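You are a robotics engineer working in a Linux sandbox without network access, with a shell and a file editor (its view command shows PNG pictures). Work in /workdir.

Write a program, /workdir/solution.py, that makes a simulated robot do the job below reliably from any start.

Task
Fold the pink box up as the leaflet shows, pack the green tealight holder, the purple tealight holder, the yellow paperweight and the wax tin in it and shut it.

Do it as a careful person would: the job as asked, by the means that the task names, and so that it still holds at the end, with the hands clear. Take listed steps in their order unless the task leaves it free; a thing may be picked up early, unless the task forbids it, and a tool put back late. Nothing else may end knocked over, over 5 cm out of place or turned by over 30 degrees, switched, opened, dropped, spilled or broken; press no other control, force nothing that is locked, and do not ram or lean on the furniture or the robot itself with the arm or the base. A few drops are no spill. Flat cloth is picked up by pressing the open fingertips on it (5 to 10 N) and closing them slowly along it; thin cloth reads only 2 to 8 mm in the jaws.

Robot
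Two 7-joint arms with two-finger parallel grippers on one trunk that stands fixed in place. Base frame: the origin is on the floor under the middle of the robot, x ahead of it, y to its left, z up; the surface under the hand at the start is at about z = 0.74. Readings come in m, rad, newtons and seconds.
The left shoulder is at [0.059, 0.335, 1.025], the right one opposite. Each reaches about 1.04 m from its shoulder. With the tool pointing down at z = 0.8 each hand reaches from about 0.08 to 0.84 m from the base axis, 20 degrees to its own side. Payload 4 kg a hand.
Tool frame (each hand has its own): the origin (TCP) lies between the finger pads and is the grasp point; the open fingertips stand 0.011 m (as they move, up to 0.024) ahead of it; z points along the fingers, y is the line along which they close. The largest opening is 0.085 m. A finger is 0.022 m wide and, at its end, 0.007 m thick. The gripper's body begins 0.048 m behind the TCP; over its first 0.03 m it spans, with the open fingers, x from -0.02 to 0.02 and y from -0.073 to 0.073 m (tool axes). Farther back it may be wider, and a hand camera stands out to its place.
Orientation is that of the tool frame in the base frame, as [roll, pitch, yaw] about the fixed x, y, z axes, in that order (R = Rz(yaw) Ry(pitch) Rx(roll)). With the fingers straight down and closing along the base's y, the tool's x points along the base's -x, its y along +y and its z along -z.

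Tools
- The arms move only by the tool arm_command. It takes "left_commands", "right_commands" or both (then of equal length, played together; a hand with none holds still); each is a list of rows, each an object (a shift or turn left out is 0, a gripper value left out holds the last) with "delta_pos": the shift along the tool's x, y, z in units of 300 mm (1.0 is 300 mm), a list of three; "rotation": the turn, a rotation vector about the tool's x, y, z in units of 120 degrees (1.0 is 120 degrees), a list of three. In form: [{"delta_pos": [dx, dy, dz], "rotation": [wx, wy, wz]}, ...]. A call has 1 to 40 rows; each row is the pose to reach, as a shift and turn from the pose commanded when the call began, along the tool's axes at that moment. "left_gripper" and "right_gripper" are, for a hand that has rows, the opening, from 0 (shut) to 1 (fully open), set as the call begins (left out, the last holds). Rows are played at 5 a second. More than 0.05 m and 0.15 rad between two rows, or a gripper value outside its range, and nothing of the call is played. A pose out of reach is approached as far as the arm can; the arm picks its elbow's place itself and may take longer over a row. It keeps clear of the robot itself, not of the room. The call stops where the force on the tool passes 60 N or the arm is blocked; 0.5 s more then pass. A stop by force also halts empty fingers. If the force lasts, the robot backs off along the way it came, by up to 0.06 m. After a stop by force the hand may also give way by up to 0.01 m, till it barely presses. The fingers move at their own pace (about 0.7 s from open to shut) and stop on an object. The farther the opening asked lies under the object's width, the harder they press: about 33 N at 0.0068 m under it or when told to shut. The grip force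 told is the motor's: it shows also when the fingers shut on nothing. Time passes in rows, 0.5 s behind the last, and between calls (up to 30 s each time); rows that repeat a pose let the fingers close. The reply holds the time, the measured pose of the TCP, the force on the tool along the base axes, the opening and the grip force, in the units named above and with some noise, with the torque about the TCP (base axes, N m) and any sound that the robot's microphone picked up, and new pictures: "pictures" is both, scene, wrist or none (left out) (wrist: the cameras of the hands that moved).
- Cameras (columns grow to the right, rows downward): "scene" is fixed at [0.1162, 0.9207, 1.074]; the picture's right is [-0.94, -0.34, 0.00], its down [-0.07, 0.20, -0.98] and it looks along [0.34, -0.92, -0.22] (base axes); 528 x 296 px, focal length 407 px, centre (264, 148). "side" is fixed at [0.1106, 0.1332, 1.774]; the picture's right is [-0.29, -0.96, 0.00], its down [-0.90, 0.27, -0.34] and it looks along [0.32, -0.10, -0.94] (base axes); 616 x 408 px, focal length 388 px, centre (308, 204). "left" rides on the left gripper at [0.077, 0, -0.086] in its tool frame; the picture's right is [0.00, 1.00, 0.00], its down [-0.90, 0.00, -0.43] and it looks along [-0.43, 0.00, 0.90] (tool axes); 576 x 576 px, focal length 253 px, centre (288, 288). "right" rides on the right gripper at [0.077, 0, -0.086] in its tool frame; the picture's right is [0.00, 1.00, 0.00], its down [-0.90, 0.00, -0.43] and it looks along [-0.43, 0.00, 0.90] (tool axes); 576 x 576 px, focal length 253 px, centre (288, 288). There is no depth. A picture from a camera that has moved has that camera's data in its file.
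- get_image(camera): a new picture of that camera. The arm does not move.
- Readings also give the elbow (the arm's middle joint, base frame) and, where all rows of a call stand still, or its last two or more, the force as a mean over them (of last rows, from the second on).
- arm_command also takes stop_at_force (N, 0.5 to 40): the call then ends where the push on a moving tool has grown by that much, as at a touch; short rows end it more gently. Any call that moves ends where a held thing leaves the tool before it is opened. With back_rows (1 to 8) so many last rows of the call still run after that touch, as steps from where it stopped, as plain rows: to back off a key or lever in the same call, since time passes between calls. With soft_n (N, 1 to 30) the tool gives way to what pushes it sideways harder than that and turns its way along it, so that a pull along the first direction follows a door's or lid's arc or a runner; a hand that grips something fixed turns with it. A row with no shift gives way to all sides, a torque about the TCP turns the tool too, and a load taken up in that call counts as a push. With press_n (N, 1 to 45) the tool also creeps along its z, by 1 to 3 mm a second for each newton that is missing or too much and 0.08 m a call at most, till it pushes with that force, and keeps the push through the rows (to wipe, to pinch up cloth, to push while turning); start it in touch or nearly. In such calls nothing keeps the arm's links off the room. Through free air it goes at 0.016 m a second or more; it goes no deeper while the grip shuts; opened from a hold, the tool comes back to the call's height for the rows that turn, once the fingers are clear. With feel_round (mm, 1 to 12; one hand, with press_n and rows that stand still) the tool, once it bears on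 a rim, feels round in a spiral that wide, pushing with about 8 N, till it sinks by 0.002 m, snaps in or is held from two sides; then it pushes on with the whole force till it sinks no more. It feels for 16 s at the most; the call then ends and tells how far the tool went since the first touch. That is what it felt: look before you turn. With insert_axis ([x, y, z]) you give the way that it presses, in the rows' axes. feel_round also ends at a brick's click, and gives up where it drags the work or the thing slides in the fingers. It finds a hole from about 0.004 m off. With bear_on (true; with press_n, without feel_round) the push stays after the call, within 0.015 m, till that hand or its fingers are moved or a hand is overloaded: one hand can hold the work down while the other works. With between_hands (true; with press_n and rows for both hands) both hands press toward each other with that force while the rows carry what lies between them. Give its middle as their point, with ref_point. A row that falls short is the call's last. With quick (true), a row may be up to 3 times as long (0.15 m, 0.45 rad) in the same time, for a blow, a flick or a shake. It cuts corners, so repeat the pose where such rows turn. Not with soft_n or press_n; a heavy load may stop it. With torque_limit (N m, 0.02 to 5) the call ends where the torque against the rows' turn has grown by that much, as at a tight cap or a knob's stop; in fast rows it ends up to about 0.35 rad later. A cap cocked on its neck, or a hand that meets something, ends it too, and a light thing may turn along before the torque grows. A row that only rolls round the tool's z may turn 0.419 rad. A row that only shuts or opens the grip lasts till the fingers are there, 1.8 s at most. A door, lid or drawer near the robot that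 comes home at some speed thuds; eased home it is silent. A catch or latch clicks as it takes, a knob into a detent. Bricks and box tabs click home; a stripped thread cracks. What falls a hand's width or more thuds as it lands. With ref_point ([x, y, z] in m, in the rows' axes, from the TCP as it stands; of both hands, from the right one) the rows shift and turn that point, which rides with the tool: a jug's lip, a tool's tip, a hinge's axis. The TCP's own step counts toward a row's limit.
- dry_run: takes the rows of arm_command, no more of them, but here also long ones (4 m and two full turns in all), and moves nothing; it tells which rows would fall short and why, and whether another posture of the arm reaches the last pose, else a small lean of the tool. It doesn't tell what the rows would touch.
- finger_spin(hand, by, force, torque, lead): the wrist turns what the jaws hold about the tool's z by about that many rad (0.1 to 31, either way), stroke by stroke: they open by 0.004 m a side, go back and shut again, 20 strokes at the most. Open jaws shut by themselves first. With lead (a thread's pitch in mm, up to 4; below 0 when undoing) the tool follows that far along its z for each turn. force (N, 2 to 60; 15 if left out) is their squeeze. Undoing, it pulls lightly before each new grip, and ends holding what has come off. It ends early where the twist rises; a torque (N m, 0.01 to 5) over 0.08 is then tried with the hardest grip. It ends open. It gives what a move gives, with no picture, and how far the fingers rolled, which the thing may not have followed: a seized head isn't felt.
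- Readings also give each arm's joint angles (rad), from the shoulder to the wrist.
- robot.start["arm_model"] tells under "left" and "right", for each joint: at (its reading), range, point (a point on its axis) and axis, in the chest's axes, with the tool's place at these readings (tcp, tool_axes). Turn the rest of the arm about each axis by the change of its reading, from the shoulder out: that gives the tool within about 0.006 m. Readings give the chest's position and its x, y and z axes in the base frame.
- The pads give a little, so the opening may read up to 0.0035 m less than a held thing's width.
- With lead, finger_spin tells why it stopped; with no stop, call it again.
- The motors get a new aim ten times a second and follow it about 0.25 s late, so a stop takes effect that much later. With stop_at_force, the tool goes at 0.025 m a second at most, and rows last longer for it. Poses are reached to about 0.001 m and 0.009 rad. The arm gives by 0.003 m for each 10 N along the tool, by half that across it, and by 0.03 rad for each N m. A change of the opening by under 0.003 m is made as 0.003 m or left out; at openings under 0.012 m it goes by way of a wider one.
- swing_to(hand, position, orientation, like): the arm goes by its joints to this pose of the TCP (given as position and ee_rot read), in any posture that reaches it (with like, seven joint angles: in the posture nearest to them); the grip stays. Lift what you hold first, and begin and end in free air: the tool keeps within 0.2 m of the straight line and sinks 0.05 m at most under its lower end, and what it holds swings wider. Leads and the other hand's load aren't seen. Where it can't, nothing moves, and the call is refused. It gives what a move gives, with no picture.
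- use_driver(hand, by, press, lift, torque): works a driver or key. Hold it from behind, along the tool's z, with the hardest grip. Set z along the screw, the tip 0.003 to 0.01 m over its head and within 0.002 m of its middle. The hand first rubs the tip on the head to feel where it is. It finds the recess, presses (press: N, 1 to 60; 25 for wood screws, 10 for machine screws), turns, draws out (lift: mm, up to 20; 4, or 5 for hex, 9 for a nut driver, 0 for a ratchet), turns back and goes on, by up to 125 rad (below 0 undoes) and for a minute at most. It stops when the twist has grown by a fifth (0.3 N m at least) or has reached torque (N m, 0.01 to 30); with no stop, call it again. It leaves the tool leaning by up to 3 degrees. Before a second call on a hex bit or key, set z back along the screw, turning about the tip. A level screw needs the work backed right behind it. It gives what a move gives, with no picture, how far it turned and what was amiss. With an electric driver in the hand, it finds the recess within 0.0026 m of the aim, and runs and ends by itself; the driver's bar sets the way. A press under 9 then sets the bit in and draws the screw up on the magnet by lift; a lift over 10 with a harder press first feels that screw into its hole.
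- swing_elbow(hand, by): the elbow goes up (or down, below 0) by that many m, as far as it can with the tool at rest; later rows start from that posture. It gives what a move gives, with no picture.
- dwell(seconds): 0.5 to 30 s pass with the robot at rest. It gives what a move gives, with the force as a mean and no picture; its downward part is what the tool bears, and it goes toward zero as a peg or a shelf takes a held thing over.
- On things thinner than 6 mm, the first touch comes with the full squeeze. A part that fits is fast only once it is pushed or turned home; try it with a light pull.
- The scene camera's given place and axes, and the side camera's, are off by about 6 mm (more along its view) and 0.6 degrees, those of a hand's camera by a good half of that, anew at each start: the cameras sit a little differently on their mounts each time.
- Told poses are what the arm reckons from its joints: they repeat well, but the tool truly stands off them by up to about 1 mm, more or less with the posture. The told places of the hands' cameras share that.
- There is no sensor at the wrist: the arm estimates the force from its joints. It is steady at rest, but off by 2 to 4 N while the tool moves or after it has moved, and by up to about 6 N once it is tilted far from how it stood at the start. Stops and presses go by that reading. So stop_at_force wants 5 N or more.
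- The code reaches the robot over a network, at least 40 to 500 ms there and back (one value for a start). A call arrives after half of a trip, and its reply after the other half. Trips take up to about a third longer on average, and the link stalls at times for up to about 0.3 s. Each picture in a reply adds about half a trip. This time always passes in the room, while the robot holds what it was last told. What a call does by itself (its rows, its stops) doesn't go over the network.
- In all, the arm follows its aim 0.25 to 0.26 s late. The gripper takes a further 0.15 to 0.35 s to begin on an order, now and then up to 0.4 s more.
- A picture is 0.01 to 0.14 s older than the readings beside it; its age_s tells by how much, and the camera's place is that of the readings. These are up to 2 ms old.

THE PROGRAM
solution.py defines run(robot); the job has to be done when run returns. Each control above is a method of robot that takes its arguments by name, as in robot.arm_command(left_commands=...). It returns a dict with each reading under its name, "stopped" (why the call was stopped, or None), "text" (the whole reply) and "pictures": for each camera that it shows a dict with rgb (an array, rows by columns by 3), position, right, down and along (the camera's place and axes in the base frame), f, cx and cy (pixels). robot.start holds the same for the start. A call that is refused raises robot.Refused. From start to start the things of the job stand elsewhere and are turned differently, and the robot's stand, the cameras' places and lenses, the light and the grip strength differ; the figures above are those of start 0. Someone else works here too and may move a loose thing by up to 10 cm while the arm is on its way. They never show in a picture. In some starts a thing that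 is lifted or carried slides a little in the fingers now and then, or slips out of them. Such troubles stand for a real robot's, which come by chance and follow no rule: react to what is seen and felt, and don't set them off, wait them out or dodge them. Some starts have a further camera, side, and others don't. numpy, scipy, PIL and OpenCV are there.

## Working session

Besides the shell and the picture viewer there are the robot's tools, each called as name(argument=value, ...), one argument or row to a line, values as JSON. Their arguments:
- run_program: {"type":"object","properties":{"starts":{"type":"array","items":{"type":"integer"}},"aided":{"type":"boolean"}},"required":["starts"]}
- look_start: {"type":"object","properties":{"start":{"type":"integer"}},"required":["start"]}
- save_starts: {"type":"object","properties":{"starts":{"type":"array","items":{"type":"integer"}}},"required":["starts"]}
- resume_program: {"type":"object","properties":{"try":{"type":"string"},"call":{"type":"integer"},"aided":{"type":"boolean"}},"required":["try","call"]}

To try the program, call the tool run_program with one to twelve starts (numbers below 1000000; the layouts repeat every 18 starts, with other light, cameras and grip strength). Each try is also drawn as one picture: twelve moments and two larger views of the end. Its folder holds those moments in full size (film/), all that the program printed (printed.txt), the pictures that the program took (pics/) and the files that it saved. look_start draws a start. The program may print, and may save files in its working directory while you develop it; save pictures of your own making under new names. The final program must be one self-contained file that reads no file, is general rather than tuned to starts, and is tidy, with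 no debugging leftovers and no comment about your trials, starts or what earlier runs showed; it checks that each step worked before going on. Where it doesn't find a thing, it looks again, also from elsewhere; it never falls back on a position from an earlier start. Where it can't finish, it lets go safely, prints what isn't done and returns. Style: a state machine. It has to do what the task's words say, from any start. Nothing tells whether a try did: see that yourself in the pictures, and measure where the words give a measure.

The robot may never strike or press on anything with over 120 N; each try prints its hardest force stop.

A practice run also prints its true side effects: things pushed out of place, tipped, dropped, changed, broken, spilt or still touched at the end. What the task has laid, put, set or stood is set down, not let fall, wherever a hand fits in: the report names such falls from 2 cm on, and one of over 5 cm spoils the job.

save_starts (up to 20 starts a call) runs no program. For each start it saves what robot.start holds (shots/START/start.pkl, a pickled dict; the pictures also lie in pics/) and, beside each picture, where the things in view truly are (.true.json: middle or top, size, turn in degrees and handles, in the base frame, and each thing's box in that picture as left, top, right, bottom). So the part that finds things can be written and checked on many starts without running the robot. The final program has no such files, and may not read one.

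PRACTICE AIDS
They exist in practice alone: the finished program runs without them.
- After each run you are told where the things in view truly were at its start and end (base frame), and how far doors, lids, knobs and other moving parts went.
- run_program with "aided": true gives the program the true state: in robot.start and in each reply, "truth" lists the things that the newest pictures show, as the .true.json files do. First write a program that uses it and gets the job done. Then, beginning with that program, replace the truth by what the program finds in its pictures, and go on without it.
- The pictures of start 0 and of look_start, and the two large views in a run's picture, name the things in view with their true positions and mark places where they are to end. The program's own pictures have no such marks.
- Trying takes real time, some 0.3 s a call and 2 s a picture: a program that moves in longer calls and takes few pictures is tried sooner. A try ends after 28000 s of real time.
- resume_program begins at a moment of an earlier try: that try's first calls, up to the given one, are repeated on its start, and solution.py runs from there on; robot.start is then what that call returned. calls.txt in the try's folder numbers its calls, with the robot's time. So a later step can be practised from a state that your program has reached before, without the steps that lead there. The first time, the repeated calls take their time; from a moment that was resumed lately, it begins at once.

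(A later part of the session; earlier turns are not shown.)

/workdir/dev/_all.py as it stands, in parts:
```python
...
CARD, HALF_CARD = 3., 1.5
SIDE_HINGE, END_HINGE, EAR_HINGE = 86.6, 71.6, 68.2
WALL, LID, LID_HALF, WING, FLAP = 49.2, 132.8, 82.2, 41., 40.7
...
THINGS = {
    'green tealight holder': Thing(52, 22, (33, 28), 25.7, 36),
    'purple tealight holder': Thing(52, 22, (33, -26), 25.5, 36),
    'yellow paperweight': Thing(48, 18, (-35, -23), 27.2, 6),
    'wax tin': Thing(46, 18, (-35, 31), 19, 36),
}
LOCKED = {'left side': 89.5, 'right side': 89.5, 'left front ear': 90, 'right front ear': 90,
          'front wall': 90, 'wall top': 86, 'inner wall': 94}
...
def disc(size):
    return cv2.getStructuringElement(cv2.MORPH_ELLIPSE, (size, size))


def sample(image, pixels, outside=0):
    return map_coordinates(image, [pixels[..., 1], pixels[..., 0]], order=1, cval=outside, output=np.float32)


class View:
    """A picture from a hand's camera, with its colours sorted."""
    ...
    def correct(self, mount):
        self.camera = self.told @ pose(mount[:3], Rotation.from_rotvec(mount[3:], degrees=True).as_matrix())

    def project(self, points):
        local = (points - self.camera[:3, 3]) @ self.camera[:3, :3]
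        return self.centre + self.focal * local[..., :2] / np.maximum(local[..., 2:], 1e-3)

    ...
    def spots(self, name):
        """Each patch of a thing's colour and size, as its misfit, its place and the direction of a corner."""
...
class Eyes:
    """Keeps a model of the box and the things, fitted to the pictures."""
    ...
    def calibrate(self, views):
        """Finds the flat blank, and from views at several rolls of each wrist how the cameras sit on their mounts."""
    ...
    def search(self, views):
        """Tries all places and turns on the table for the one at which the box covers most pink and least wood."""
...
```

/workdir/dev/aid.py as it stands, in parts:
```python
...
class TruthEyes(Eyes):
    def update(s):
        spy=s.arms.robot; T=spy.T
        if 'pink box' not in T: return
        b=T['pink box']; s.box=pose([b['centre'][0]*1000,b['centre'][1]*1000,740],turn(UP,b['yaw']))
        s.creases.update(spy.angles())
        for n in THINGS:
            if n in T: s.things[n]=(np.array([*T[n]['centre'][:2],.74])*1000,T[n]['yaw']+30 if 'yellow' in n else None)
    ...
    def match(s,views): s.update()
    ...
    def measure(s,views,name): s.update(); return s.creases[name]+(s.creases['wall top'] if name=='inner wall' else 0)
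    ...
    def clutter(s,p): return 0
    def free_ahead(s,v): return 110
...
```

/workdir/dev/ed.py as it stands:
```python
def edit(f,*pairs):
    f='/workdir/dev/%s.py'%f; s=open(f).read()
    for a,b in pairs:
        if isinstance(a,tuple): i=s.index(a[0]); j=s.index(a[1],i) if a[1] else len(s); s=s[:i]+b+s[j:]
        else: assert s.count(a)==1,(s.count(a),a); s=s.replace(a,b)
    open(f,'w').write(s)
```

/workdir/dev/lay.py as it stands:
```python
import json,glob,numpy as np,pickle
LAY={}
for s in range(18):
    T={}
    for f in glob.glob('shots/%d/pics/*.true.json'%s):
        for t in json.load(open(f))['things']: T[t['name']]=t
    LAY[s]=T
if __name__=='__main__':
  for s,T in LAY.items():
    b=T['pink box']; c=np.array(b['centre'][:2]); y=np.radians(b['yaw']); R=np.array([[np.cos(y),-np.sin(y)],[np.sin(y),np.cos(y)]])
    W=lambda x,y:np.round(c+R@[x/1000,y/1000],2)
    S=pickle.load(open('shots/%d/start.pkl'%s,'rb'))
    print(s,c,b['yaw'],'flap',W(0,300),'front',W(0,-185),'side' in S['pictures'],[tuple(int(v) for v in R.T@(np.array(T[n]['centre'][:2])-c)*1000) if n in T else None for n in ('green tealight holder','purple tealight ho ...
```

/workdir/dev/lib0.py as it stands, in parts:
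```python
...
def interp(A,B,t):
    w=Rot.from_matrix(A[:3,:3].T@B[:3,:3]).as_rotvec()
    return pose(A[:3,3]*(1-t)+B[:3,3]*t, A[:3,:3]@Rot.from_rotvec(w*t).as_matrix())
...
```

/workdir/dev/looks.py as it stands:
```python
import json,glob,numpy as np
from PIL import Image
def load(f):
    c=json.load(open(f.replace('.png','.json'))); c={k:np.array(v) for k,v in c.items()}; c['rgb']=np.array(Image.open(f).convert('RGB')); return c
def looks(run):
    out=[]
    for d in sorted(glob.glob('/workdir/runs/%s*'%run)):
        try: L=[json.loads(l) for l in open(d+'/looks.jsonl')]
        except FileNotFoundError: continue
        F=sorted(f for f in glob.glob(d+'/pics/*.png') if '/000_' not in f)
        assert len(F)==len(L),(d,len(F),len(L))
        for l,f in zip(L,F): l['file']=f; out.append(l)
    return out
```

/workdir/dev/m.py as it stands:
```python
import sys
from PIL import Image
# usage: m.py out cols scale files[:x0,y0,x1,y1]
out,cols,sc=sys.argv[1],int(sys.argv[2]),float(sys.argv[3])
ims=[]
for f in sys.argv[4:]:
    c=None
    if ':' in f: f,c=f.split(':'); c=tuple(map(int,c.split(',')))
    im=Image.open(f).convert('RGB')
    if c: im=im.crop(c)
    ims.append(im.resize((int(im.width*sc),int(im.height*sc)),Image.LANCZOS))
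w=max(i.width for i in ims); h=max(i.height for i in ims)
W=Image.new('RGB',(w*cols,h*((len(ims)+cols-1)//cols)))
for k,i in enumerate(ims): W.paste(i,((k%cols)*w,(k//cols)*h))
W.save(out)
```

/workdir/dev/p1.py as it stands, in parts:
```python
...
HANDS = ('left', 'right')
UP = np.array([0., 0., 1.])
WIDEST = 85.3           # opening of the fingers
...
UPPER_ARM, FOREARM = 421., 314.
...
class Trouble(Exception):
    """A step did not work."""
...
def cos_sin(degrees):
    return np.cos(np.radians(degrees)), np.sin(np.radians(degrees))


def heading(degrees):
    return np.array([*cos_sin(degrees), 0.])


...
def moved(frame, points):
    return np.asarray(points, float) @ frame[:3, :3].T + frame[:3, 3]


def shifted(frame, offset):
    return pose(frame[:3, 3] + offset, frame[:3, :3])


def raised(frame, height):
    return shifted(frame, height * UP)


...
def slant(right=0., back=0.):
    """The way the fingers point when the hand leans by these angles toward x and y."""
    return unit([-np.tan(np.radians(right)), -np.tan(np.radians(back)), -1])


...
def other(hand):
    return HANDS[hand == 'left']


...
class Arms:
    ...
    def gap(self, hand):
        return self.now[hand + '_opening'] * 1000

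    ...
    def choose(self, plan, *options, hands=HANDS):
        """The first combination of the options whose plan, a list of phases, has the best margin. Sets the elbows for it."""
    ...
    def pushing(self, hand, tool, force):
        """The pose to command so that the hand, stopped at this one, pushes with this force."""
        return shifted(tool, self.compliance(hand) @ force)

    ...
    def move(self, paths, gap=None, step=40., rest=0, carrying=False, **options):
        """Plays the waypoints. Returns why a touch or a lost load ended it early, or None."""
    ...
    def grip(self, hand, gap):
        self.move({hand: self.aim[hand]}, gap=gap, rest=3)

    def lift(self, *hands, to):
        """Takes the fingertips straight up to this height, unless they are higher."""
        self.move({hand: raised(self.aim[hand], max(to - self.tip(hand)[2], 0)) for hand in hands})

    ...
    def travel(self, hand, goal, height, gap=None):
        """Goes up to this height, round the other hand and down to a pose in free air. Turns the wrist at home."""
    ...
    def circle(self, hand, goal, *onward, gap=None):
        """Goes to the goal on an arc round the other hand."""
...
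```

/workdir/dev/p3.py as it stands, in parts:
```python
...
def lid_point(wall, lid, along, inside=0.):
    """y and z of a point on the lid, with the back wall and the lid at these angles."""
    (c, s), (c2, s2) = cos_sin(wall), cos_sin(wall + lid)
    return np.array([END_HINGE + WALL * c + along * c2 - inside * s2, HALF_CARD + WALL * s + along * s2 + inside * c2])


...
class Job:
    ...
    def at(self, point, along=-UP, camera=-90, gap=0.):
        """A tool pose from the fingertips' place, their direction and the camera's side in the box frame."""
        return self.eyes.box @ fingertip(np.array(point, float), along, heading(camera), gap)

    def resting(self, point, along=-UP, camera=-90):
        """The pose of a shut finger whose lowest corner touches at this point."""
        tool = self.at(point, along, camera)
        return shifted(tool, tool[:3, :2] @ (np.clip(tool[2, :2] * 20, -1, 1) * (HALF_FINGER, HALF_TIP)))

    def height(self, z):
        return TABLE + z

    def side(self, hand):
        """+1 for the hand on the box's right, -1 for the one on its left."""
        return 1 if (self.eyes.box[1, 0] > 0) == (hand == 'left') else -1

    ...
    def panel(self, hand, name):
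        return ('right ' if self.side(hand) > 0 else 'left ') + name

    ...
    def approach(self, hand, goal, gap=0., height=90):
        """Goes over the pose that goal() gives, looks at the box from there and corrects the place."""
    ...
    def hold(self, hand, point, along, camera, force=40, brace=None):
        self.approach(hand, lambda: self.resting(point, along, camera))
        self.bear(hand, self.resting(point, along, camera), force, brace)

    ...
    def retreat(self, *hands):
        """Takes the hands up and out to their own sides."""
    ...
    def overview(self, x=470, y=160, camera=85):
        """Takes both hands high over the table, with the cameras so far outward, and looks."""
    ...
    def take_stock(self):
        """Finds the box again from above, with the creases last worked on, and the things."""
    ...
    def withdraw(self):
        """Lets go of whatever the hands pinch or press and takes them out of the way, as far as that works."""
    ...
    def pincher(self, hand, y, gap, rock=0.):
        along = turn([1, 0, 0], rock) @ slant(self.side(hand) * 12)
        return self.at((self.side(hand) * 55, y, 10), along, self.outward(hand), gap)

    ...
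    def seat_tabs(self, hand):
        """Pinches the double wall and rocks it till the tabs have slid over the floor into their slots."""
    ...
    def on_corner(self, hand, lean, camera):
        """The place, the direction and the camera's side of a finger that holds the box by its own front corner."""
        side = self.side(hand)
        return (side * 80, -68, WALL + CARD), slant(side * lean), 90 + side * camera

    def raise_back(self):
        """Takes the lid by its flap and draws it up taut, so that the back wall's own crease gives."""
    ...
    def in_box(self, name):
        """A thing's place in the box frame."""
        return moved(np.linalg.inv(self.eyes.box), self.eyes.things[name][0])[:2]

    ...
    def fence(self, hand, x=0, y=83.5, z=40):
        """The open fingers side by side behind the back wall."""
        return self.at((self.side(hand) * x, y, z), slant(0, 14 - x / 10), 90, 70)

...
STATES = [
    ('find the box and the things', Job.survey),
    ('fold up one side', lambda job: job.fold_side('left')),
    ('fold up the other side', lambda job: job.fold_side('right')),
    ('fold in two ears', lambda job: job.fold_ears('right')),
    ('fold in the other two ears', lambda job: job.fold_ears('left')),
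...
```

```bash
cd /workdir; cat > /tmp/e.py <<'E'
import sys; sys.path.insert(0,'dev')
from ed import edit
edit('p3',
(("    def raise_back(self):","    def in_box("),'''    def raise_back(self):
        """Takes the lid by its flap and draws it up taut, so that the back wall's own crease gives."""
        arms, creases, self.bent = self.arms, self.eyes.creases, ['back wall']
        if creases['back wall'] > 22:
            return
        start = creases['back wall'] + LID_SHARE * creases['lid']

        def astride(hand, camera, beyond):
            y, z = lid_point(creases['back wall'], creases['lid'], LID) + (beyond, 14.5)
            return self.at((self.side(hand) * 40, y, z), slant(0, -5 - start / 3), camera, 50)

        def pinching(hand, camera, angle, lean):
            c, s = cos_sin(lean)
            y, z = lid_point(angle, 0, LID + 1 + angle / 90) + 14 * np.array([-s, c])
            return self.at((self.side(hand) * 40, y, z), slant(0, -lean), camera, CARD)

        def plan(hand, camera, holder_camera):
            yield {hand: [astride(hand, camera, 14)] + [pinching(hand, camera, angle, 5 + angle / 3) for angle in (45, 90)],
                   other(hand): [self.resting(*self.on_corner(other(hand), 20, holder_camera))]}

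        hand, camera, holder_camera = arms.choose(plan, HANDS, (0, 180), (-180, -150, -120, -90, -30))
        self.hold(other(hand), *self.on_corner(other(hand), 20, holder_camera), brace=90)
        self.approach(hand, lambda: astride(hand, camera, 14), 50, 75 + 3 * start)
        arms.move({hand: astride(hand, camera, 14)})
        arms.move({hand: astride(hand, camera, -4)}, step=10)
        up = [pinching(hand, camera, angle, 5 + angle / 3) for angle in np.linspace(start, 90, 31)]
        down = [pinching(hand, camera, angle, np.interp(angle, [48, 90], [15, 35])) for angle in range(87, 47, -3)]
        arms.move({hand: up[0]}, gap=0, step=2, rest=3)
        if not 1 < arms.gap(hand) < 6:
            raise Trouble('the flap is not between the fingers')
        arms.move({hand: up + down})
        arms.grip(hand, 34)
        arms.move({hand: shifted(down[-1], -70 * down[-1][:3, 2])})
        self.eyes.loose.add('lid')
        self.stands(hand, 'back wall', 22, 55)
        self.retreat(*HANDS)

'''),
("eyes.creases['lid'] * .73","LID_SHARE * eyes.creases['lid']"),
("""        arms.lift(helper, to=self.height(100))
        arms.move({helper: [raised(path[0], 25), raised(path[0], 4)]}, gap=WIDEST)
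        arms.move({helper: path + [raised(path[-1], -11)]}, step=8)
""","""        arms.lift(helper, to=self.height(100))
        arms.move({helper: raised(path[0], 35)}, gap=WIDEST, rest=3)
        arms.move({helper: raised(path[0], 4)})
        arms.move({helper: path + [arms.pushing(helper, raised(path[-1], -5), -18 * UP)]}, step=8)
"""),
("""        arms.move({hand: path}, step=8)
        self.seat_tabs(helper)
""","""        arms.move({hand: path}, step=8)
        self.eyes.creases.update(ROLLED)
        self.seat_tabs(helper)
"""),
("""        arms.travel(hand, raised(self.pincher(hand, -52, 62), 80), self.height(100), 62)
""","""        self.approach(hand, lambda: self.pincher(hand, -52, 62), 62, 100)
"""),
("""        side, name = self.side(hand), self.panel(hand, 'wing')
        if self.eyes.creases[name] > 84:
            return

""","""        side, name = self.side(hand), self.panel(hand, 'wing')
"""),
("""        self.stands(hand, name, 84, 110)
""","""        self.retreat(other(hand))
        self.view_from(hand, side * 25, y - 30)
        self.stands(hand, name, 84, 110)
"""),
("""    def stands(self""","""    def view_from(self, hand, x, y):
        \"\"\"Shifts a hand till its camera is over this place.\"\"\"
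        self.arms.lift(hand, to=self.height(110))
        way = moved(self.eyes.box, (x, y, 0)) - moved(self.arms.aim[hand], CAMERA)
        self.arms.move({hand: shifted(self.arms.aim[hand], way * (1, 1, 0))})

    def stands(self"""),
)
edit('p2a',("STRADDLE =","LID_SHARE = LID / (WALL + LID)\nSTRADDLE ="),
("          'front wall': 90, 'wall top': 86, 'inner wall': 94}\n","          'front wall': 90, 'wall top': 86, 'inner wall': 94}\nROLLED = {**LOCKED, 'front wall': 85, 'wall top': 13, 'inner wall': 121}\n"))
edit('p1',("UPPER_ARM, FOREARM","CAMERA = (77, 0, -86)   # in the tool's frame\nUPPER_ARM, FOREARM =") if False else ("UPPER_ARM, FOREARM =","CAMERA = (77, 0, -86)   # in the tool's frame\nUPPER_ARM, FOREARM ="))
E
python3 /tmp/e.py; grep -n "V free" -B6 runs/045_start1/log.txt | grep -a "pic\|free" | cut -c1-60; grep -a "V \|==" runs/045_start7/log.txt | head -12 | cut -c1-150;  grep -a "V \|==" runs/045_start0/log.txt | head -12| cut -c1-150; python3 - <<'E'
import sys; sys.path.insert(0,'dev')
from looks import *
for l in looks('045_start1'):
    if '_start1/' in l['file'] and 215<l['n']<245: print(l['n'],l['file'])
for r in ('045_start7','045_start0'): print([ (l['n'],l['file'][-13:]) for l in looks(r)[:12]])
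E
```

```text
506-#238 pic left Ls=89 Rs=89 LF=90 RF=90 LB=83 RB=81 fw=89 
507-#239 pic right Ls=89 Rs=89 LF=90 RF=90 LB=83 RB=81 fw=89
508:   V free 162
   V calibrate  [3.3 1.4] -0.2 sup(1110, 340)  {'left': [0.94, 3.01, -0.33, 0.04, -0.1, -0.03], 'right': [-0.18, 2.38, 4.72, 0.11, -0.42, -0.03]}
   V find gre [-1.4  2.4]
   V find pur [ 0.5 -4.1]
   V find yel [ 1.7 -3.7]
   V find wax NOT FOUND
   V find wax NOT FOUND
   V find wax [-1.5 -1.8]
   == 0 done
   V match  [2.  1.7] -0.1 sup(152, 1) 
   V find gre [2.4 0.2]
   V match  [-0.6  0.6] -0.0 sup(136, 1) 
   V find wax [-0.6  1. ]
   V calibrate  [-0.4  0.7] 0.6 sup(1336, 61)  {'left': [3.58, -0.19, -2.62, 0.2, -0.21, -0.05], 'right': [1.36, -0.44, -0.78, 0.05, -0.04, -0.03]}
   V find gre [-1.4 -0.7]
   V find pur [ 0.4 -2.2]
   V find yel [ 1.1 -1. ]
   V find wax NOT FOUND
   V find wax NOT FOUND
   V find wax [ 0.5 -2. ]
   == 0 done
   V match  [-0.1  0. ] 0.3 sup(161, 1) 
   V find wax [-1.1 -2.5]
   V match  [ 0.6 -2.3] 0.6 sup(139, 2) 
   V find wax [ 0.4 -1.5]
238 /workdir/runs/045_start1/pics/281_left.png
239 /workdir/runs/045_start1/pics/282_right.png
243 /workdir/runs/045_start1/pics/287_left.png
[(6, '/010_left.png'), (7, '011_right.png'), (11, '/017_left.png'), (12, '018_right.png'), (16, '/024_left.png'), (17, '025_right.png'), (21, '/031_left.png'), (22, '032_right.png'), (26, '/038_left.png'), (27, '039_right.png'), (32, '045_right.png'), (38, '/053_left.png')]
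[(6, '/010_left.png'), (7, '011_right.png'), (11, '/017_left.png'), (12, '018_right.png'), (16, '/024_left.png'), (17, '025_right.png'), (21, '/031_left.png'), (22, '032_right.png'), (26, '/038_left.png'), (27, '039_right.png'), (32, '045_right.png'), (38, '/053_left.png')]
```

```bash
cd /workdir; R=runs/045_start7/pics; python3 dev/m.py /tmp/a.png 4 .55 $R/010_left.png $R/011_right.png $R/017_left.png $R/018_right.png $R/024_left.png $R/025_right.png runs/045_start1/pics/281_left.png runs/045_start1/pics/282_right.png; python3 -c "
import sys; sys.path.insert(0,'dev')
from lay import LAY
print(LAY[7]['wax tin']['centre'],LAY[0]['wax tin']['centre'])"
```

```text
[0.367, 0.279, 0.749] [0.362, 0.289, 0.749]
```

View /tmp/a.png

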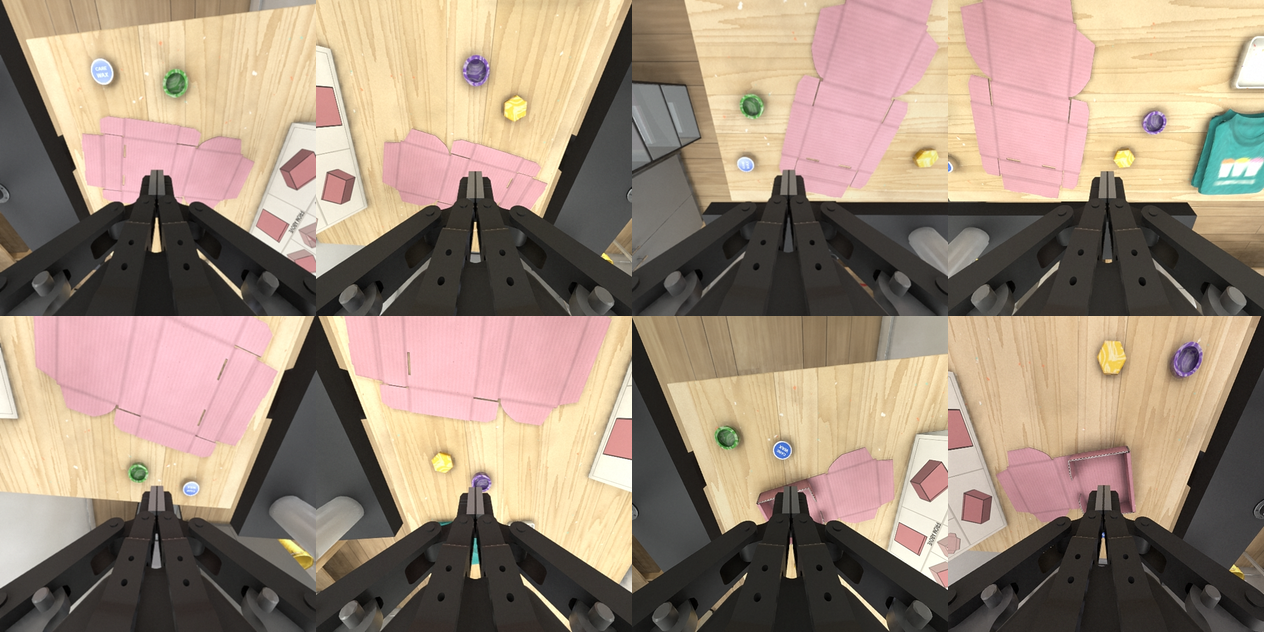

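```bash
cd /workdir; cat > /tmp/c.py <<'E'
import sys; sys.path.insert(0,'dev')
exec(''.join(open('dev/%s.py'%p).read() for p in ('p1','p2a','p2b')))
from looks import *
for r in ('045_start7','045_start0','045_start12','045_start1'):
  for l in [l for l in looks(r) if r+'/' in l['file']][:6]:
    v=View(l['cam'],load(l['file']),np.zeros(6)); c=np.array(l['truth']['wax tin']['centre'])*1000+9*UP
    P=v.project(np.array([c+14*heading(a) for a in range(0,360,30)]))
    if P.min()>0 and P.max()<575:
        rgb=np.float32(load(l['file'])['rgb']); s=np.median([sample(rgb[...,k],P) for k in range(3)],axis=1); T=s.sum()+60
        print(r,l['n'],s.round(),'pink %.3f warm %.3f'%((s[0]+s[2]-2*s[1])/T,(s[0]-s[2])/T),[round(x[0],1) for x in v.spots('wax tin')])
for r in ('045_start1','045_start12','045_start7'):
    log=open('runs/%s/log.txt'%r).read(); n=int(re.search(r'#(\d+) pic right[^\n]*\n   V free',log).group(1))
    for l in [l for l in looks(r) if r+'/' in l['file'] and l['n'] in (n-1,n)]:
        v=View(l['cam'],load(l['file']),np.zeros(6)); print(l['file'])
        for x in (-88,88):
            p=v.project(moved(np.array(l['box']),[(x,-71.6-w,0) for w in range(20,180,8)])); print(x,(sample(v.light,p)/10*np.where(sample(v.bare,p)>.3,1,-1)).astype(int))
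E
python3 /tmp/c.py
```

```text
045_start7 6 [182. 205. 251.] pink 0.035 warm -0.099 [np.float64(4.8)]
045_start7 7 [58. 54. 48.] pink -0.011 warm 0.046 []
045_start7 11 [172. 193. 252.] pink 0.056 warm -0.118 [np.float64(5.0)]
045_start7 16 [156. 180. 247.] pink 0.068 warm -0.142 [np.float64(3.2)]
045_start0 6 [191. 201. 247.] pink 0.053 warm -0.081 []
045_start0 7 [39. 38. 34.] pink -0.014 warm 0.027 []
045_start0 11 [174. 185. 229.] pink 0.051 warm -0.085 [np.float64(6.3)]
045_start0 16 [163. 179. 224.] pink 0.046 warm -0.098 [np.float64(3.4)]
045_start12 6 [ 72. 109. 194.] pink 0.110 warm -0.281 [np.float64(0.2)]
045_start12 7 [44. 41. 36.] pink -0.005 warm 0.047 []
045_start12 11 [193. 207. 227.] pink 0.011 warm -0.050 []
045_start12 12 [ 73. 122. 226.] pink 0.112 warm -0.317 [np.float64(0.5)]
045_start12 16 [ 82. 120. 204.] pink 0.100 warm -0.261 [np.float64(0.3)]
045_start1 6 [ 69. 106. 189.] pink 0.111 warm -0.285 [np.float64(0.4)]
045_start1 7 [28. 26. 23.] pink -0.003 warm 0.035 []
045_start1 11 [109. 138. 213.] pink 0.088 warm -0.199 [np.float64(0.3)]
045_start1 12 [115. 138. 208.] pink 0.090 warm -0.180 [np.float64(0.3)]
045_start1 16 [ 91. 131. 225.] pink 0.107 warm -0.265 [np.float64(0.4)]
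/workdir/runs/045_start1/pics/281_left.png
-88 [ 60  65  66  62  63  65  66  66  63  66  64  67  69  70  69  70  66  57
  57 -16]
88 [-17 -17 -17 -16 -16 -16 -16 -13 -12 -12 -11 -11 -11 -13 -14 -14 -14 -14
 -14 -15]
/workdir/runs/045_start1/pics/282_right.png
-88 [ 58  60  58  58  61  61  62  59  61  61  65  66  65  67  67  64  46  46
 -13 -14]
88 [54 54 54 57 57 59 58 59 60 59 58 60 55 58 57 57 61 56 57 59]
/workdir/runs/045_start12/pics/218_left.png
-88 [-31 -32 -32 -30 -16 -18 -18 -17 -17 -16 -17 -16 -16 -17 -16 -14 -11 -11
 -11 -10]
88 [-17 -16  -9  -8 -10 -11 -14 -20 -17 -18 -17 -18 -18 -18 -18 -18 -18 -18
 -17 -17]
/workdir/runs/045_start12/pics/219_right.png
-88 [ 66  69  73  75  75  75  70  62  40  36  34  31 -27 -27 -26 -15 -27 -28
 -28 -25]
88 [64 63 66 67 72 72 74 72 67 52 50 53 52 54 49 44 50 52 51 52]
/workdir/runs/045_start7/pics/220_left.png
-88 [ 62  58  60  64  67  66  67  69  68  67  68  69  67  70  71  70  69  57
  59 -18]
88 [ 61  65  67  69  66  68  68  72  73  73  74  72  60  60 -20 -15 -16 -16
 -16 -15]
/workdir/runs/045_start7/pics/221_right.png
-88 [-21 -19 -15 -15 -15 -13 -13 -15 -18 -20 -21 -20 -20 -20 -20 -20 -21 -20
 -20 -21]
88 [ 63  62  65  70  70  69  69  70  73  75  75  76  73  53  54 -17 -15 -16
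 -16 -16]
```

```bash
cd /workdir; cat > /tmp/e.py <<'E'
import sys; sys.path.insert(0,'dev')
from ed import edit
edit('p2b',
(("        self.colours = dict(zip","    def correct("),'''        self.colours = dict(zip(THINGS, (
            [(self.pink < -limit) & (warm < .085) & (warm > -.04) for limit in (.075, .05)],
            [(self.pink > limit) & (warm < .015) & (self.pink + warm > .03) & (blue > 48) for limit in (.06, .04)],
            [(yellow > wood + limit) & (warm > .09) & (self.pink < -.045) for limit in (.085, .06)],
            [(warm < -limit) & (self.pink > 0) & (self.pink + warm < 0) for limit in (.1, .06, .035)])))

'''),
(("        mask = cv2.morphologyEx(np.uint8(self.colours[name])","            middle, size ="),'''        masks = [cv2.morphologyEx(cv2.morphologyEx(np.uint8(mask), cv2.MORPH_OPEN, disc(2)), cv2.MORPH_CLOSE, disc(7))
                 for mask in self.colours[name]]
        for contour in sum((cv2.findContours(mask, cv2.RETR_EXTERNAL, cv2.CHAIN_APPROX_SIMPLE)[0] for mask in masks), ()):
'''),
(("    def free_ahead(","    def clutter("),'''    def free_ahead(self, views):
        """How far the bare table goes on in front of the box. What lies beyond its edge is darker."""
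        ways = np.arange(20, 180, 2)

        def run(view, x):
            pixels = view.project(moved(self.box, [(x, -END_HINGE - way, 0) for way in ways]))
            light = median_filter(sample(view.light, pixels), 7)
            table = (light > .86 * np.maximum.accumulate(light)) & (sample(view.bare, pixels) > .3)
            return ways[np.argmin([*table[:-1], False])]

        return min(max(run(view, x) for view in views) for x in (-88, -44, 0, 44, 88))

'''))
edit('p1',("import map_coordinates","import map_coordinates, median_filter"))
E
python3 /tmp/e.py; cat > dev/v6.py <<'E'
"""thing finder over all recorded looks: misses, errors, false finds"""
import sys; sys.path.insert(0,'dev')
exec(''.join(open('dev/%s.py'%p).read() for p in ('p1','p2a','p2b')))
from looks import *
import glob,collections
def one(d):
    log=open(d+'/log.txt').read(); m=re.search(r"V calibrate.*?(\{.*\})",log)
    if not m: return []
    M=eval(m.group(1)); out=[]; L=[l for l in looks(d[5:]) if d[5:]+'/' in l['file']]
    for l in L:
        v=View(l['cam'],load(l['file']),np.array(M[l['cam']]))
        for n in THINGS:
            if n not in l['truth']: continue
            c=np.array(l['truth'][n]['centre'])*1000; s=sorted(v.spots(n),key=lambda s:s[0])
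            if s and s[0][0]<3.5: out.append((n,s[0][0],np.linalg.norm(s[0][1][:2]-c[:2]),l['file'][5+9:]))
    n=re.search(r'#(\d+) pic right[^\n]*\n   V free (\d+)',log)
    if n:
        ls=[l for l in L if l['n'] in (int(n.group(1))-1,int(n.group(1)))]; E=Eyes(None); E.box=np.array(ls[0]['box'])
        print(d,'free',n.group(2),E.free_ahead([View(l['cam'],load(l['file']),np.array(M[l['cam']])) for l in ls]))
    return out
if __name__=='__main__':
    from multiprocessing import Pool
    R=sum(Pool(2).map(one,[d for a in sys.argv[1:] for d in sorted(glob.glob('runs/%s*'%a))]),[])
    for n in THINGS:
        for lo,hi in ((0,1.2),(1.2,2.2),(2.2,3.5)):
            r=[x for x in R if x[0]==n and lo<=x[1]<hi]
            if r: print(n[:3],lo,len(r),'med %.1f'%np.median([x[2] for x in r]),[(round(x[1],1),round(x[2]),x[3]) for x in r if x[2]>6][:3],sum(x[2]>6 for x in r))
E
OMP_NUM_THREADS=1 python3 dev/v6.py 045 | sed 's/np.float64//g' | cut -c1-220
```

```text
runs/045_start1 free 162 150
runs/045_start7 free 130 116
runs/045_start0 free 20 20
runs/045_start12 free 78 74
gre 0 46 med 2.0 [((0.6), 6, '045_start12/pics/298_right.png'), ((0.9), 11, '045_start12/pics/427_left.png')] 2
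gre 1.2 15 med 2.4 [] 0
gre 2.2 12 med 3.5 [((3.3), 701, '045_start12/pics/071_right.png'), ((3.3), 626, '045_start7/pics/122_right.png'), ((3.1), 15, '045_start7/pics/258_left.png')] 3
pur 0 43 med 1.7 [] 0
pur 1.2 14 med 2.7 [((2.1), 6, '045_start1/pics/063_left.png'), ((1.3), 8, '045_start12/pics/427_left.png')] 2
pur 2.2 3 med 5.5 [((3.3), 21, '045_start1/pics/091_left.png')] 1
yel 0 75 med 2.0 [((1.2), 503, '045_start1/pics/125_right.png'), ((1.0), 479, '045_start12/pics/298_right.png')] 2
yel 1.2 10 med 497.9 [((2.1), 555, '045_start0/pics/149_left.png'), ((2.2), 6, '045_start0/pics/183_left.png'), ((1.4), 497, '045_start1/pics/032_right.png')] 8
yel 2.2 15 med 552.5 [((3.2), 560, '045_start0/pics/010_left.png'), ((3.4), 556, '045_start0/pics/017_left.png'), ((2.9), 559, '045_start0/pics/024_left.png')] 15
wax 0 79 med 1.7 [((0.4), 7, '045_start12/pics/427_left.png')] 1
wax 1.2 4 med 1.9 [] 0
wax 2.2 4 med 5.0 [] 0
```

```bash
cd /workdir; cat > /tmp/c.py <<'E'
import sys; sys.path.insert(0,'dev')
exec(''.join(open('dev/%s.py'%p).read() for p in ('p1','p2a','p2b')))
from looks import *
ims=[]
for f in ('045_start1/pics/125_right.png','045_start12/pics/298_right.png','045_start1/pics/032_right.png','045_start0/pics/149_left.png','045_start0/pics/010_left.png','045_start7/pics/122_right.png'):
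    c=load('runs/'+f); v=View('left',c,np.zeros(6)); im=c['rgb'].copy()
    for n in ('yellow paperweight','green tealight holder'):
      for m,p,_ in v.spots(n):
        if m<3.5: q=v.project(p+10*UP); cv2.circle(im,tuple(np.int32(q)),25,(255,0,0),2); print(f,n[:3],round(m,1),p.round())
    ims.append(cv2.resize(im,(400,400),interpolation=cv2.INTER_AREA))
Image.fromarray(np.vstack([np.hstack(ims[:3]),np.hstack(ims[3:])])).save('/tmp/a.png')
E
python3 /tmp/c.py
```

```text
045_start1/pics/125_right.png yel 1.3 [325. 153. 740.]
045_start1/pics/125_right.png yel 1.4 [326. 157. 740.]
045_start1/pics/125_right.png gre 1.4 [326. 173. 740.]
045_start1/pics/125_right.png gre 1.4 [326. 173. 740.]
045_start12/pics/298_right.png yel 1.0 [391. 220. 740.]
045_start12/pics/298_right.png yel 0.9 [389. 223. 740.]
045_start12/pics/298_right.png gre 0.7 [378. 240. 740.]
045_start12/pics/298_right.png gre 0.9 [377. 241. 740.]
045_start1/pics/032_right.png yel 1.4 [322. 147. 740.]
045_start1/pics/032_right.png yel 1.6 [323. 161. 740.]
045_start1/pics/032_right.png gre 1.4 [326. 172. 740.]
045_start1/pics/032_right.png gre 1.4 [326. 172. 740.]
045_start0/pics/149_left.png yel 2.9 [572. 347. 740.]
045_start0/pics/149_left.png yel 2.3 [572. 348. 740.]
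045_start0/pics/149_left.png gre 0.6 [561. 357. 740.]
045_start0/pics/149_left.png gre 0.6 [561. 357. 740.]
045_start0/pics/010_left.png yel 3.1 [556. 350. 740.]
045_start0/pics/010_left.png gre 3.0 [558. 354. 740.]
045_start0/pics/010_left.png gre 3.0 [558. 354. 740.]
045_start7/pics/122_right.png yel 0.5 [ 381. -205.  740.]
045_start7/pics/122_right.png yel 0.6 [ 381. -205.  740.]
045_start7/pics/122_right.png gre 3.4 [ 493. -345.  740.]
```

View /tmp/a.png

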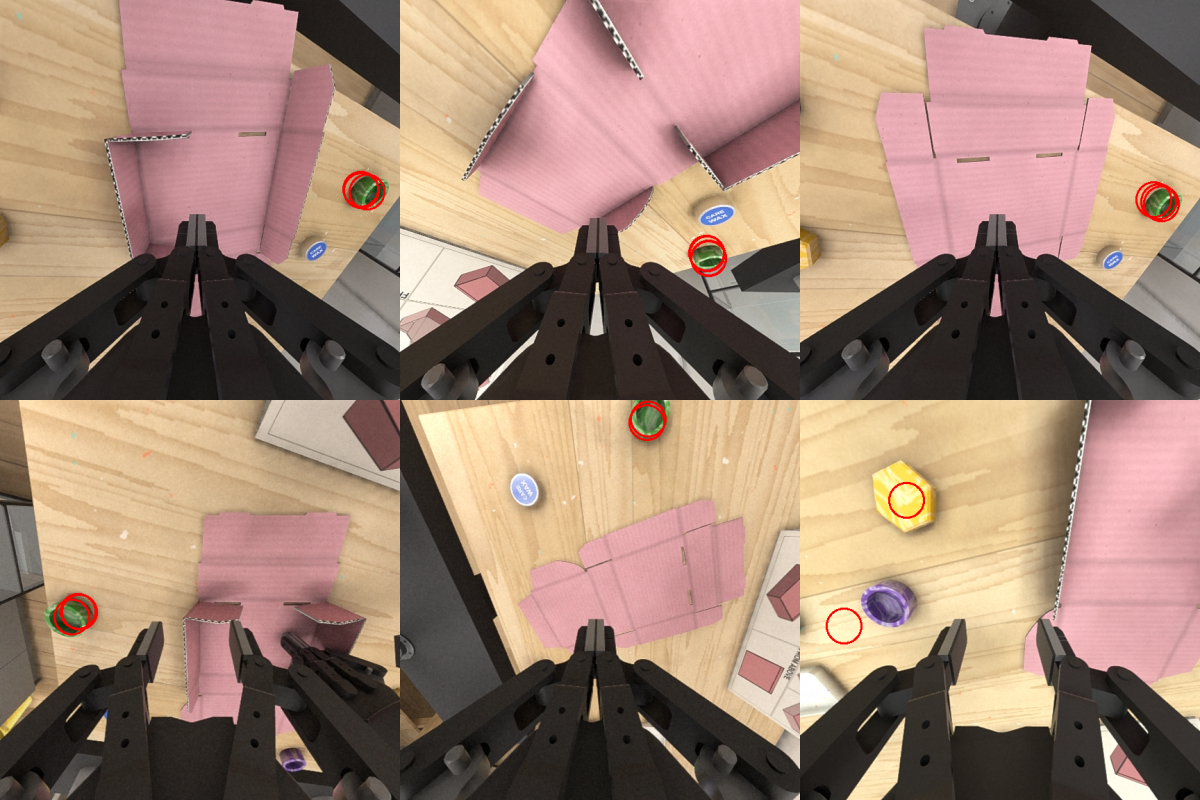

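```bash
cd /workdir; cat > /tmp/e.py <<'E'
import sys; sys.path.insert(0,'dev')
from ed import edit
edit('p2b',
(("        self.colours = dict(zip","    def correct("),'''        self.colours = dict(zip(THINGS, (
            [(self.pink < -.075) & (warm < .085) & (warm > -.04)],
            [(self.pink > .06) & (warm < .015) & (self.pink + warm > .03) & (blue > 48)],
            [(yellow > wood + .085) & (warm > .09) & (self.pink < -.045) & (red > green)],
            [(warm < -limit) & (self.pink > 0) & (self.pink + warm < 0) for limit in (.1, .06, .035)])))

'''),
("""> 560:
                continue
""","""> 560:
                continue
            if cv2.contourArea(contour) < .6 * cv2.contourArea(cv2.convexHull(contour)):
                continue
"""))
E
python3 /tmp/e.py; OMP_NUM_THREADS=1 python3 dev/v6.py 045 | sed 's/np.float64//g' | cut -c1-220; sed -n 1,40p dev/v1.py
```

```text
runs/045_start1 free 162 150
runs/045_start7 free 130 116
runs/045_start0 free 20 20
runs/045_start12 free 78 74
gre 0 45 med 1.9 [((0.6), 6, '045_start12/pics/298_right.png'), ((1.0), 10, '045_start12/pics/427_left.png')] 2
gre 1.2 16 med 2.4 [] 0
gre 2.2 9 med 3.0 [((3.2), 14, '045_start7/pics/258_left.png')] 1
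pur 0 43 med 1.7 [] 0
pur 1.2 14 med 2.6 [((2.1), 6, '045_start1/pics/063_left.png'), ((1.3), 8, '045_start12/pics/427_left.png')] 2
pur 2.2 3 med 5.5 [((3.3), 21, '045_start1/pics/091_left.png')] 1
yel 0 73 med 2.1 [((1.0), 6, '045_start7/pics/076_left.png'), ((0.9), 7, '045_start7/pics/103_left.png')] 2
yel 1.2 4 med 5.0 [((2.2), 6, '045_start0/pics/183_left.png'), ((1.2), 6, '045_start1/pics/341_right.png')] 2
yel 2.2 3 med 11.8 [((3.2), 7, '045_start1/pics/226_right.png'), ((3.3), 14, '045_start1/pics/328_right.png'), ((3.5), 12, '045_start12/pics/138_left.png')] 3
wax 0 79 med 1.7 [((0.4), 7, '045_start12/pics/427_left.png')] 1
wax 1.2 4 med 1.9 [] 0
wax 2.2 4 med 5.0 [] 0
import sys,time; sys.path.insert(0,'dev')
from looks import *
from lay import LAY
exec(''.join(open('dev/%s.py'%f).read() for f in ('p1','p2a','p2b')))
np.set_printoptions(precision=1,suppress=True,linewidth=200)
def overlay(view,rgb,E,w=2,sc=1):
    im=cv2.resize(rgb,None,fx=sc,fy=sc,interpolation=cv2.INTER_CUBIC); F=E.frames()
    rims,px,n,m=view.edges(F,w)
    for p in view.project(placed(F,RIMS)): 
        if abs(p).max()<2000: cv2.circle(im,tuple(np.int32((p+.5)*sc)),0,(0,0,255),-1)
    for p in px: cv2.circle(im,tuple(np.int32((p+.5)*sc)),1,(0,200,0),-1)
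    return im
if __name__=='__main__':
  for s in range(18):
    t=time.time(); E=Eyes(None); C={h:load('shots/%d/pics/000_%s.png'%(s,h)) for h in HANDS}; V=[View(h,C[h],np.zeros(6)) for h in HANDS]
    b=LAY[s]['pink box']; err=lambda:np.r_[E.box[:2,3]-np.array(b['centre'][:2])*1000,wrap(bearing(E.box[:,0])-b['yaw'])]
    E.search(V); e0=err(); t1=time.time()-t; E.fit(V,(16,10,6,3,2),True); out=''
    for n in THINGS:
        sp=sorted([(x[0],x[1][:2]-np.array(LAY[s][n]['centre'][:2])*1000,(x[2]-LAY[s][n]['yaw']+30)%60-30) for v in V for x in v.spots(n) if x[0]<5],key=lambda x:x[0])
        out+=' %s:'%n[0]+''.join('(%.1f %.0f,%.0f%s)'%(x[0],*x[1],' a%.0f'%x[2] if n[0]=='y' else '') for x in sp[:3])
    print(s,e0,err(),[int(x) for x in E.support(V)],'%.1f %.1fs'%(t1,time.time()-t),out)
```

```bash
cd /workdir; cat > dev/p4.py <<'E'


def run(robot, state=0):
    job, failures, shaken = Job(robot), [0] * len(STATES), False
    while state < len(STATES):
        title, action = STATES[state]
        try:
            if shaken:
                job.take_stock()
            action(job)
            state, shaken = state + 1, False
        except (Trouble, robot.Refused) as trouble:
            print('Could not %s: %s.' % (title, trouble))
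            job.withdraw()
            failures[state] += 1
            if failures[state] == TRIES:
                print('Not done: %s.' % '; '.join(title for title, _ in STATES[state:]))
                return
            shaken = state > 0
    print('The box is folded, packed and shut.')
E
cat > /tmp/e.py <<'E'
import sys; sys.path.insert(0,'dev')
from ed import edit
edit('p4',("def run(robot, state=0):\n    job, failures, shaken = Job(robot), [0] * len(STATES), False","def run(robot):\n    job, state, failures, shaken = Job(robot), 0, [0] * len(STATES), False"))
edit('p3',("STATES = [\n","TRIES = 4\nSTATES = [\n"),
("    ('see that the box is shut', Job.inspect),\n",""),
("""        arms.move({hand: raised(arms.aim[hand], 50), helper: self.fence(helper, y=105)})
        self.retreat(*HANDS)
""","""        arms.move({hand: raised(arms.aim[hand], 50), helper: self.fence(helper, y=105)})
        self.retreat(*HANDS)
        self.inspect()
"""),
("""        arms, eyes = self.arms, self.eyes

        def on_lid""","""        arms, eyes = self.arms, self.eyes
        if self.is_shut():
            return

        def on_lid"""),
(("    def inspect(self):","\n\nTRIES"),'''    def is_shut(self):
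        return self.eyes.creases['back wall'] > 84 and self.eyes.creases['back wall'] + self.eyes.creases['lid'] > 175

    def inspect(self):
        """Looks at the shut box from the front, with both cameras."""
        views = self.overview()
        self.eyes.match(views)
        self.eyes.measure(views, 'lid')
        if not self.is_shut():
            raise Trouble('the lid does not stay down')
'''))
E
python3 /tmp/e.py; ls runs/045_start12/pics | tail -3; R=runs/045_start12/pics; python3 dev/m.py /tmp/a.png 2 .9 $(ls $R/*.png | tail -2); tail -5 runs/045_start12/log.txt | cut -c1-200
```

```text
460_left.png
461_right.json
461_right.png
#409 pic left Ls=89 Rs=89 LF=90 RF=90 LB=90 RB=90 fw=89 top=85 in=94 bw=90 lid=92 flap=88 Lw=89 Rw=89 [0.514, -0.092, 0.741] -42.0 0
#410 pic right Ls=89 Rs=89 LF=90 RF=90 LB=90 RB=90 fw=89 top=85 in=94 bw=90 lid=92 flap=88 Lw=89 Rw=89 [0.514, -0.092, 0.741] -42.0 0
   V match  [-1.4  1.1] 0.2 sup(195, 12) 
   V measure 84.27807491099207 [-1.4  1.1] 0.2 sup(195, 11) lid-8
   == 16 done
```

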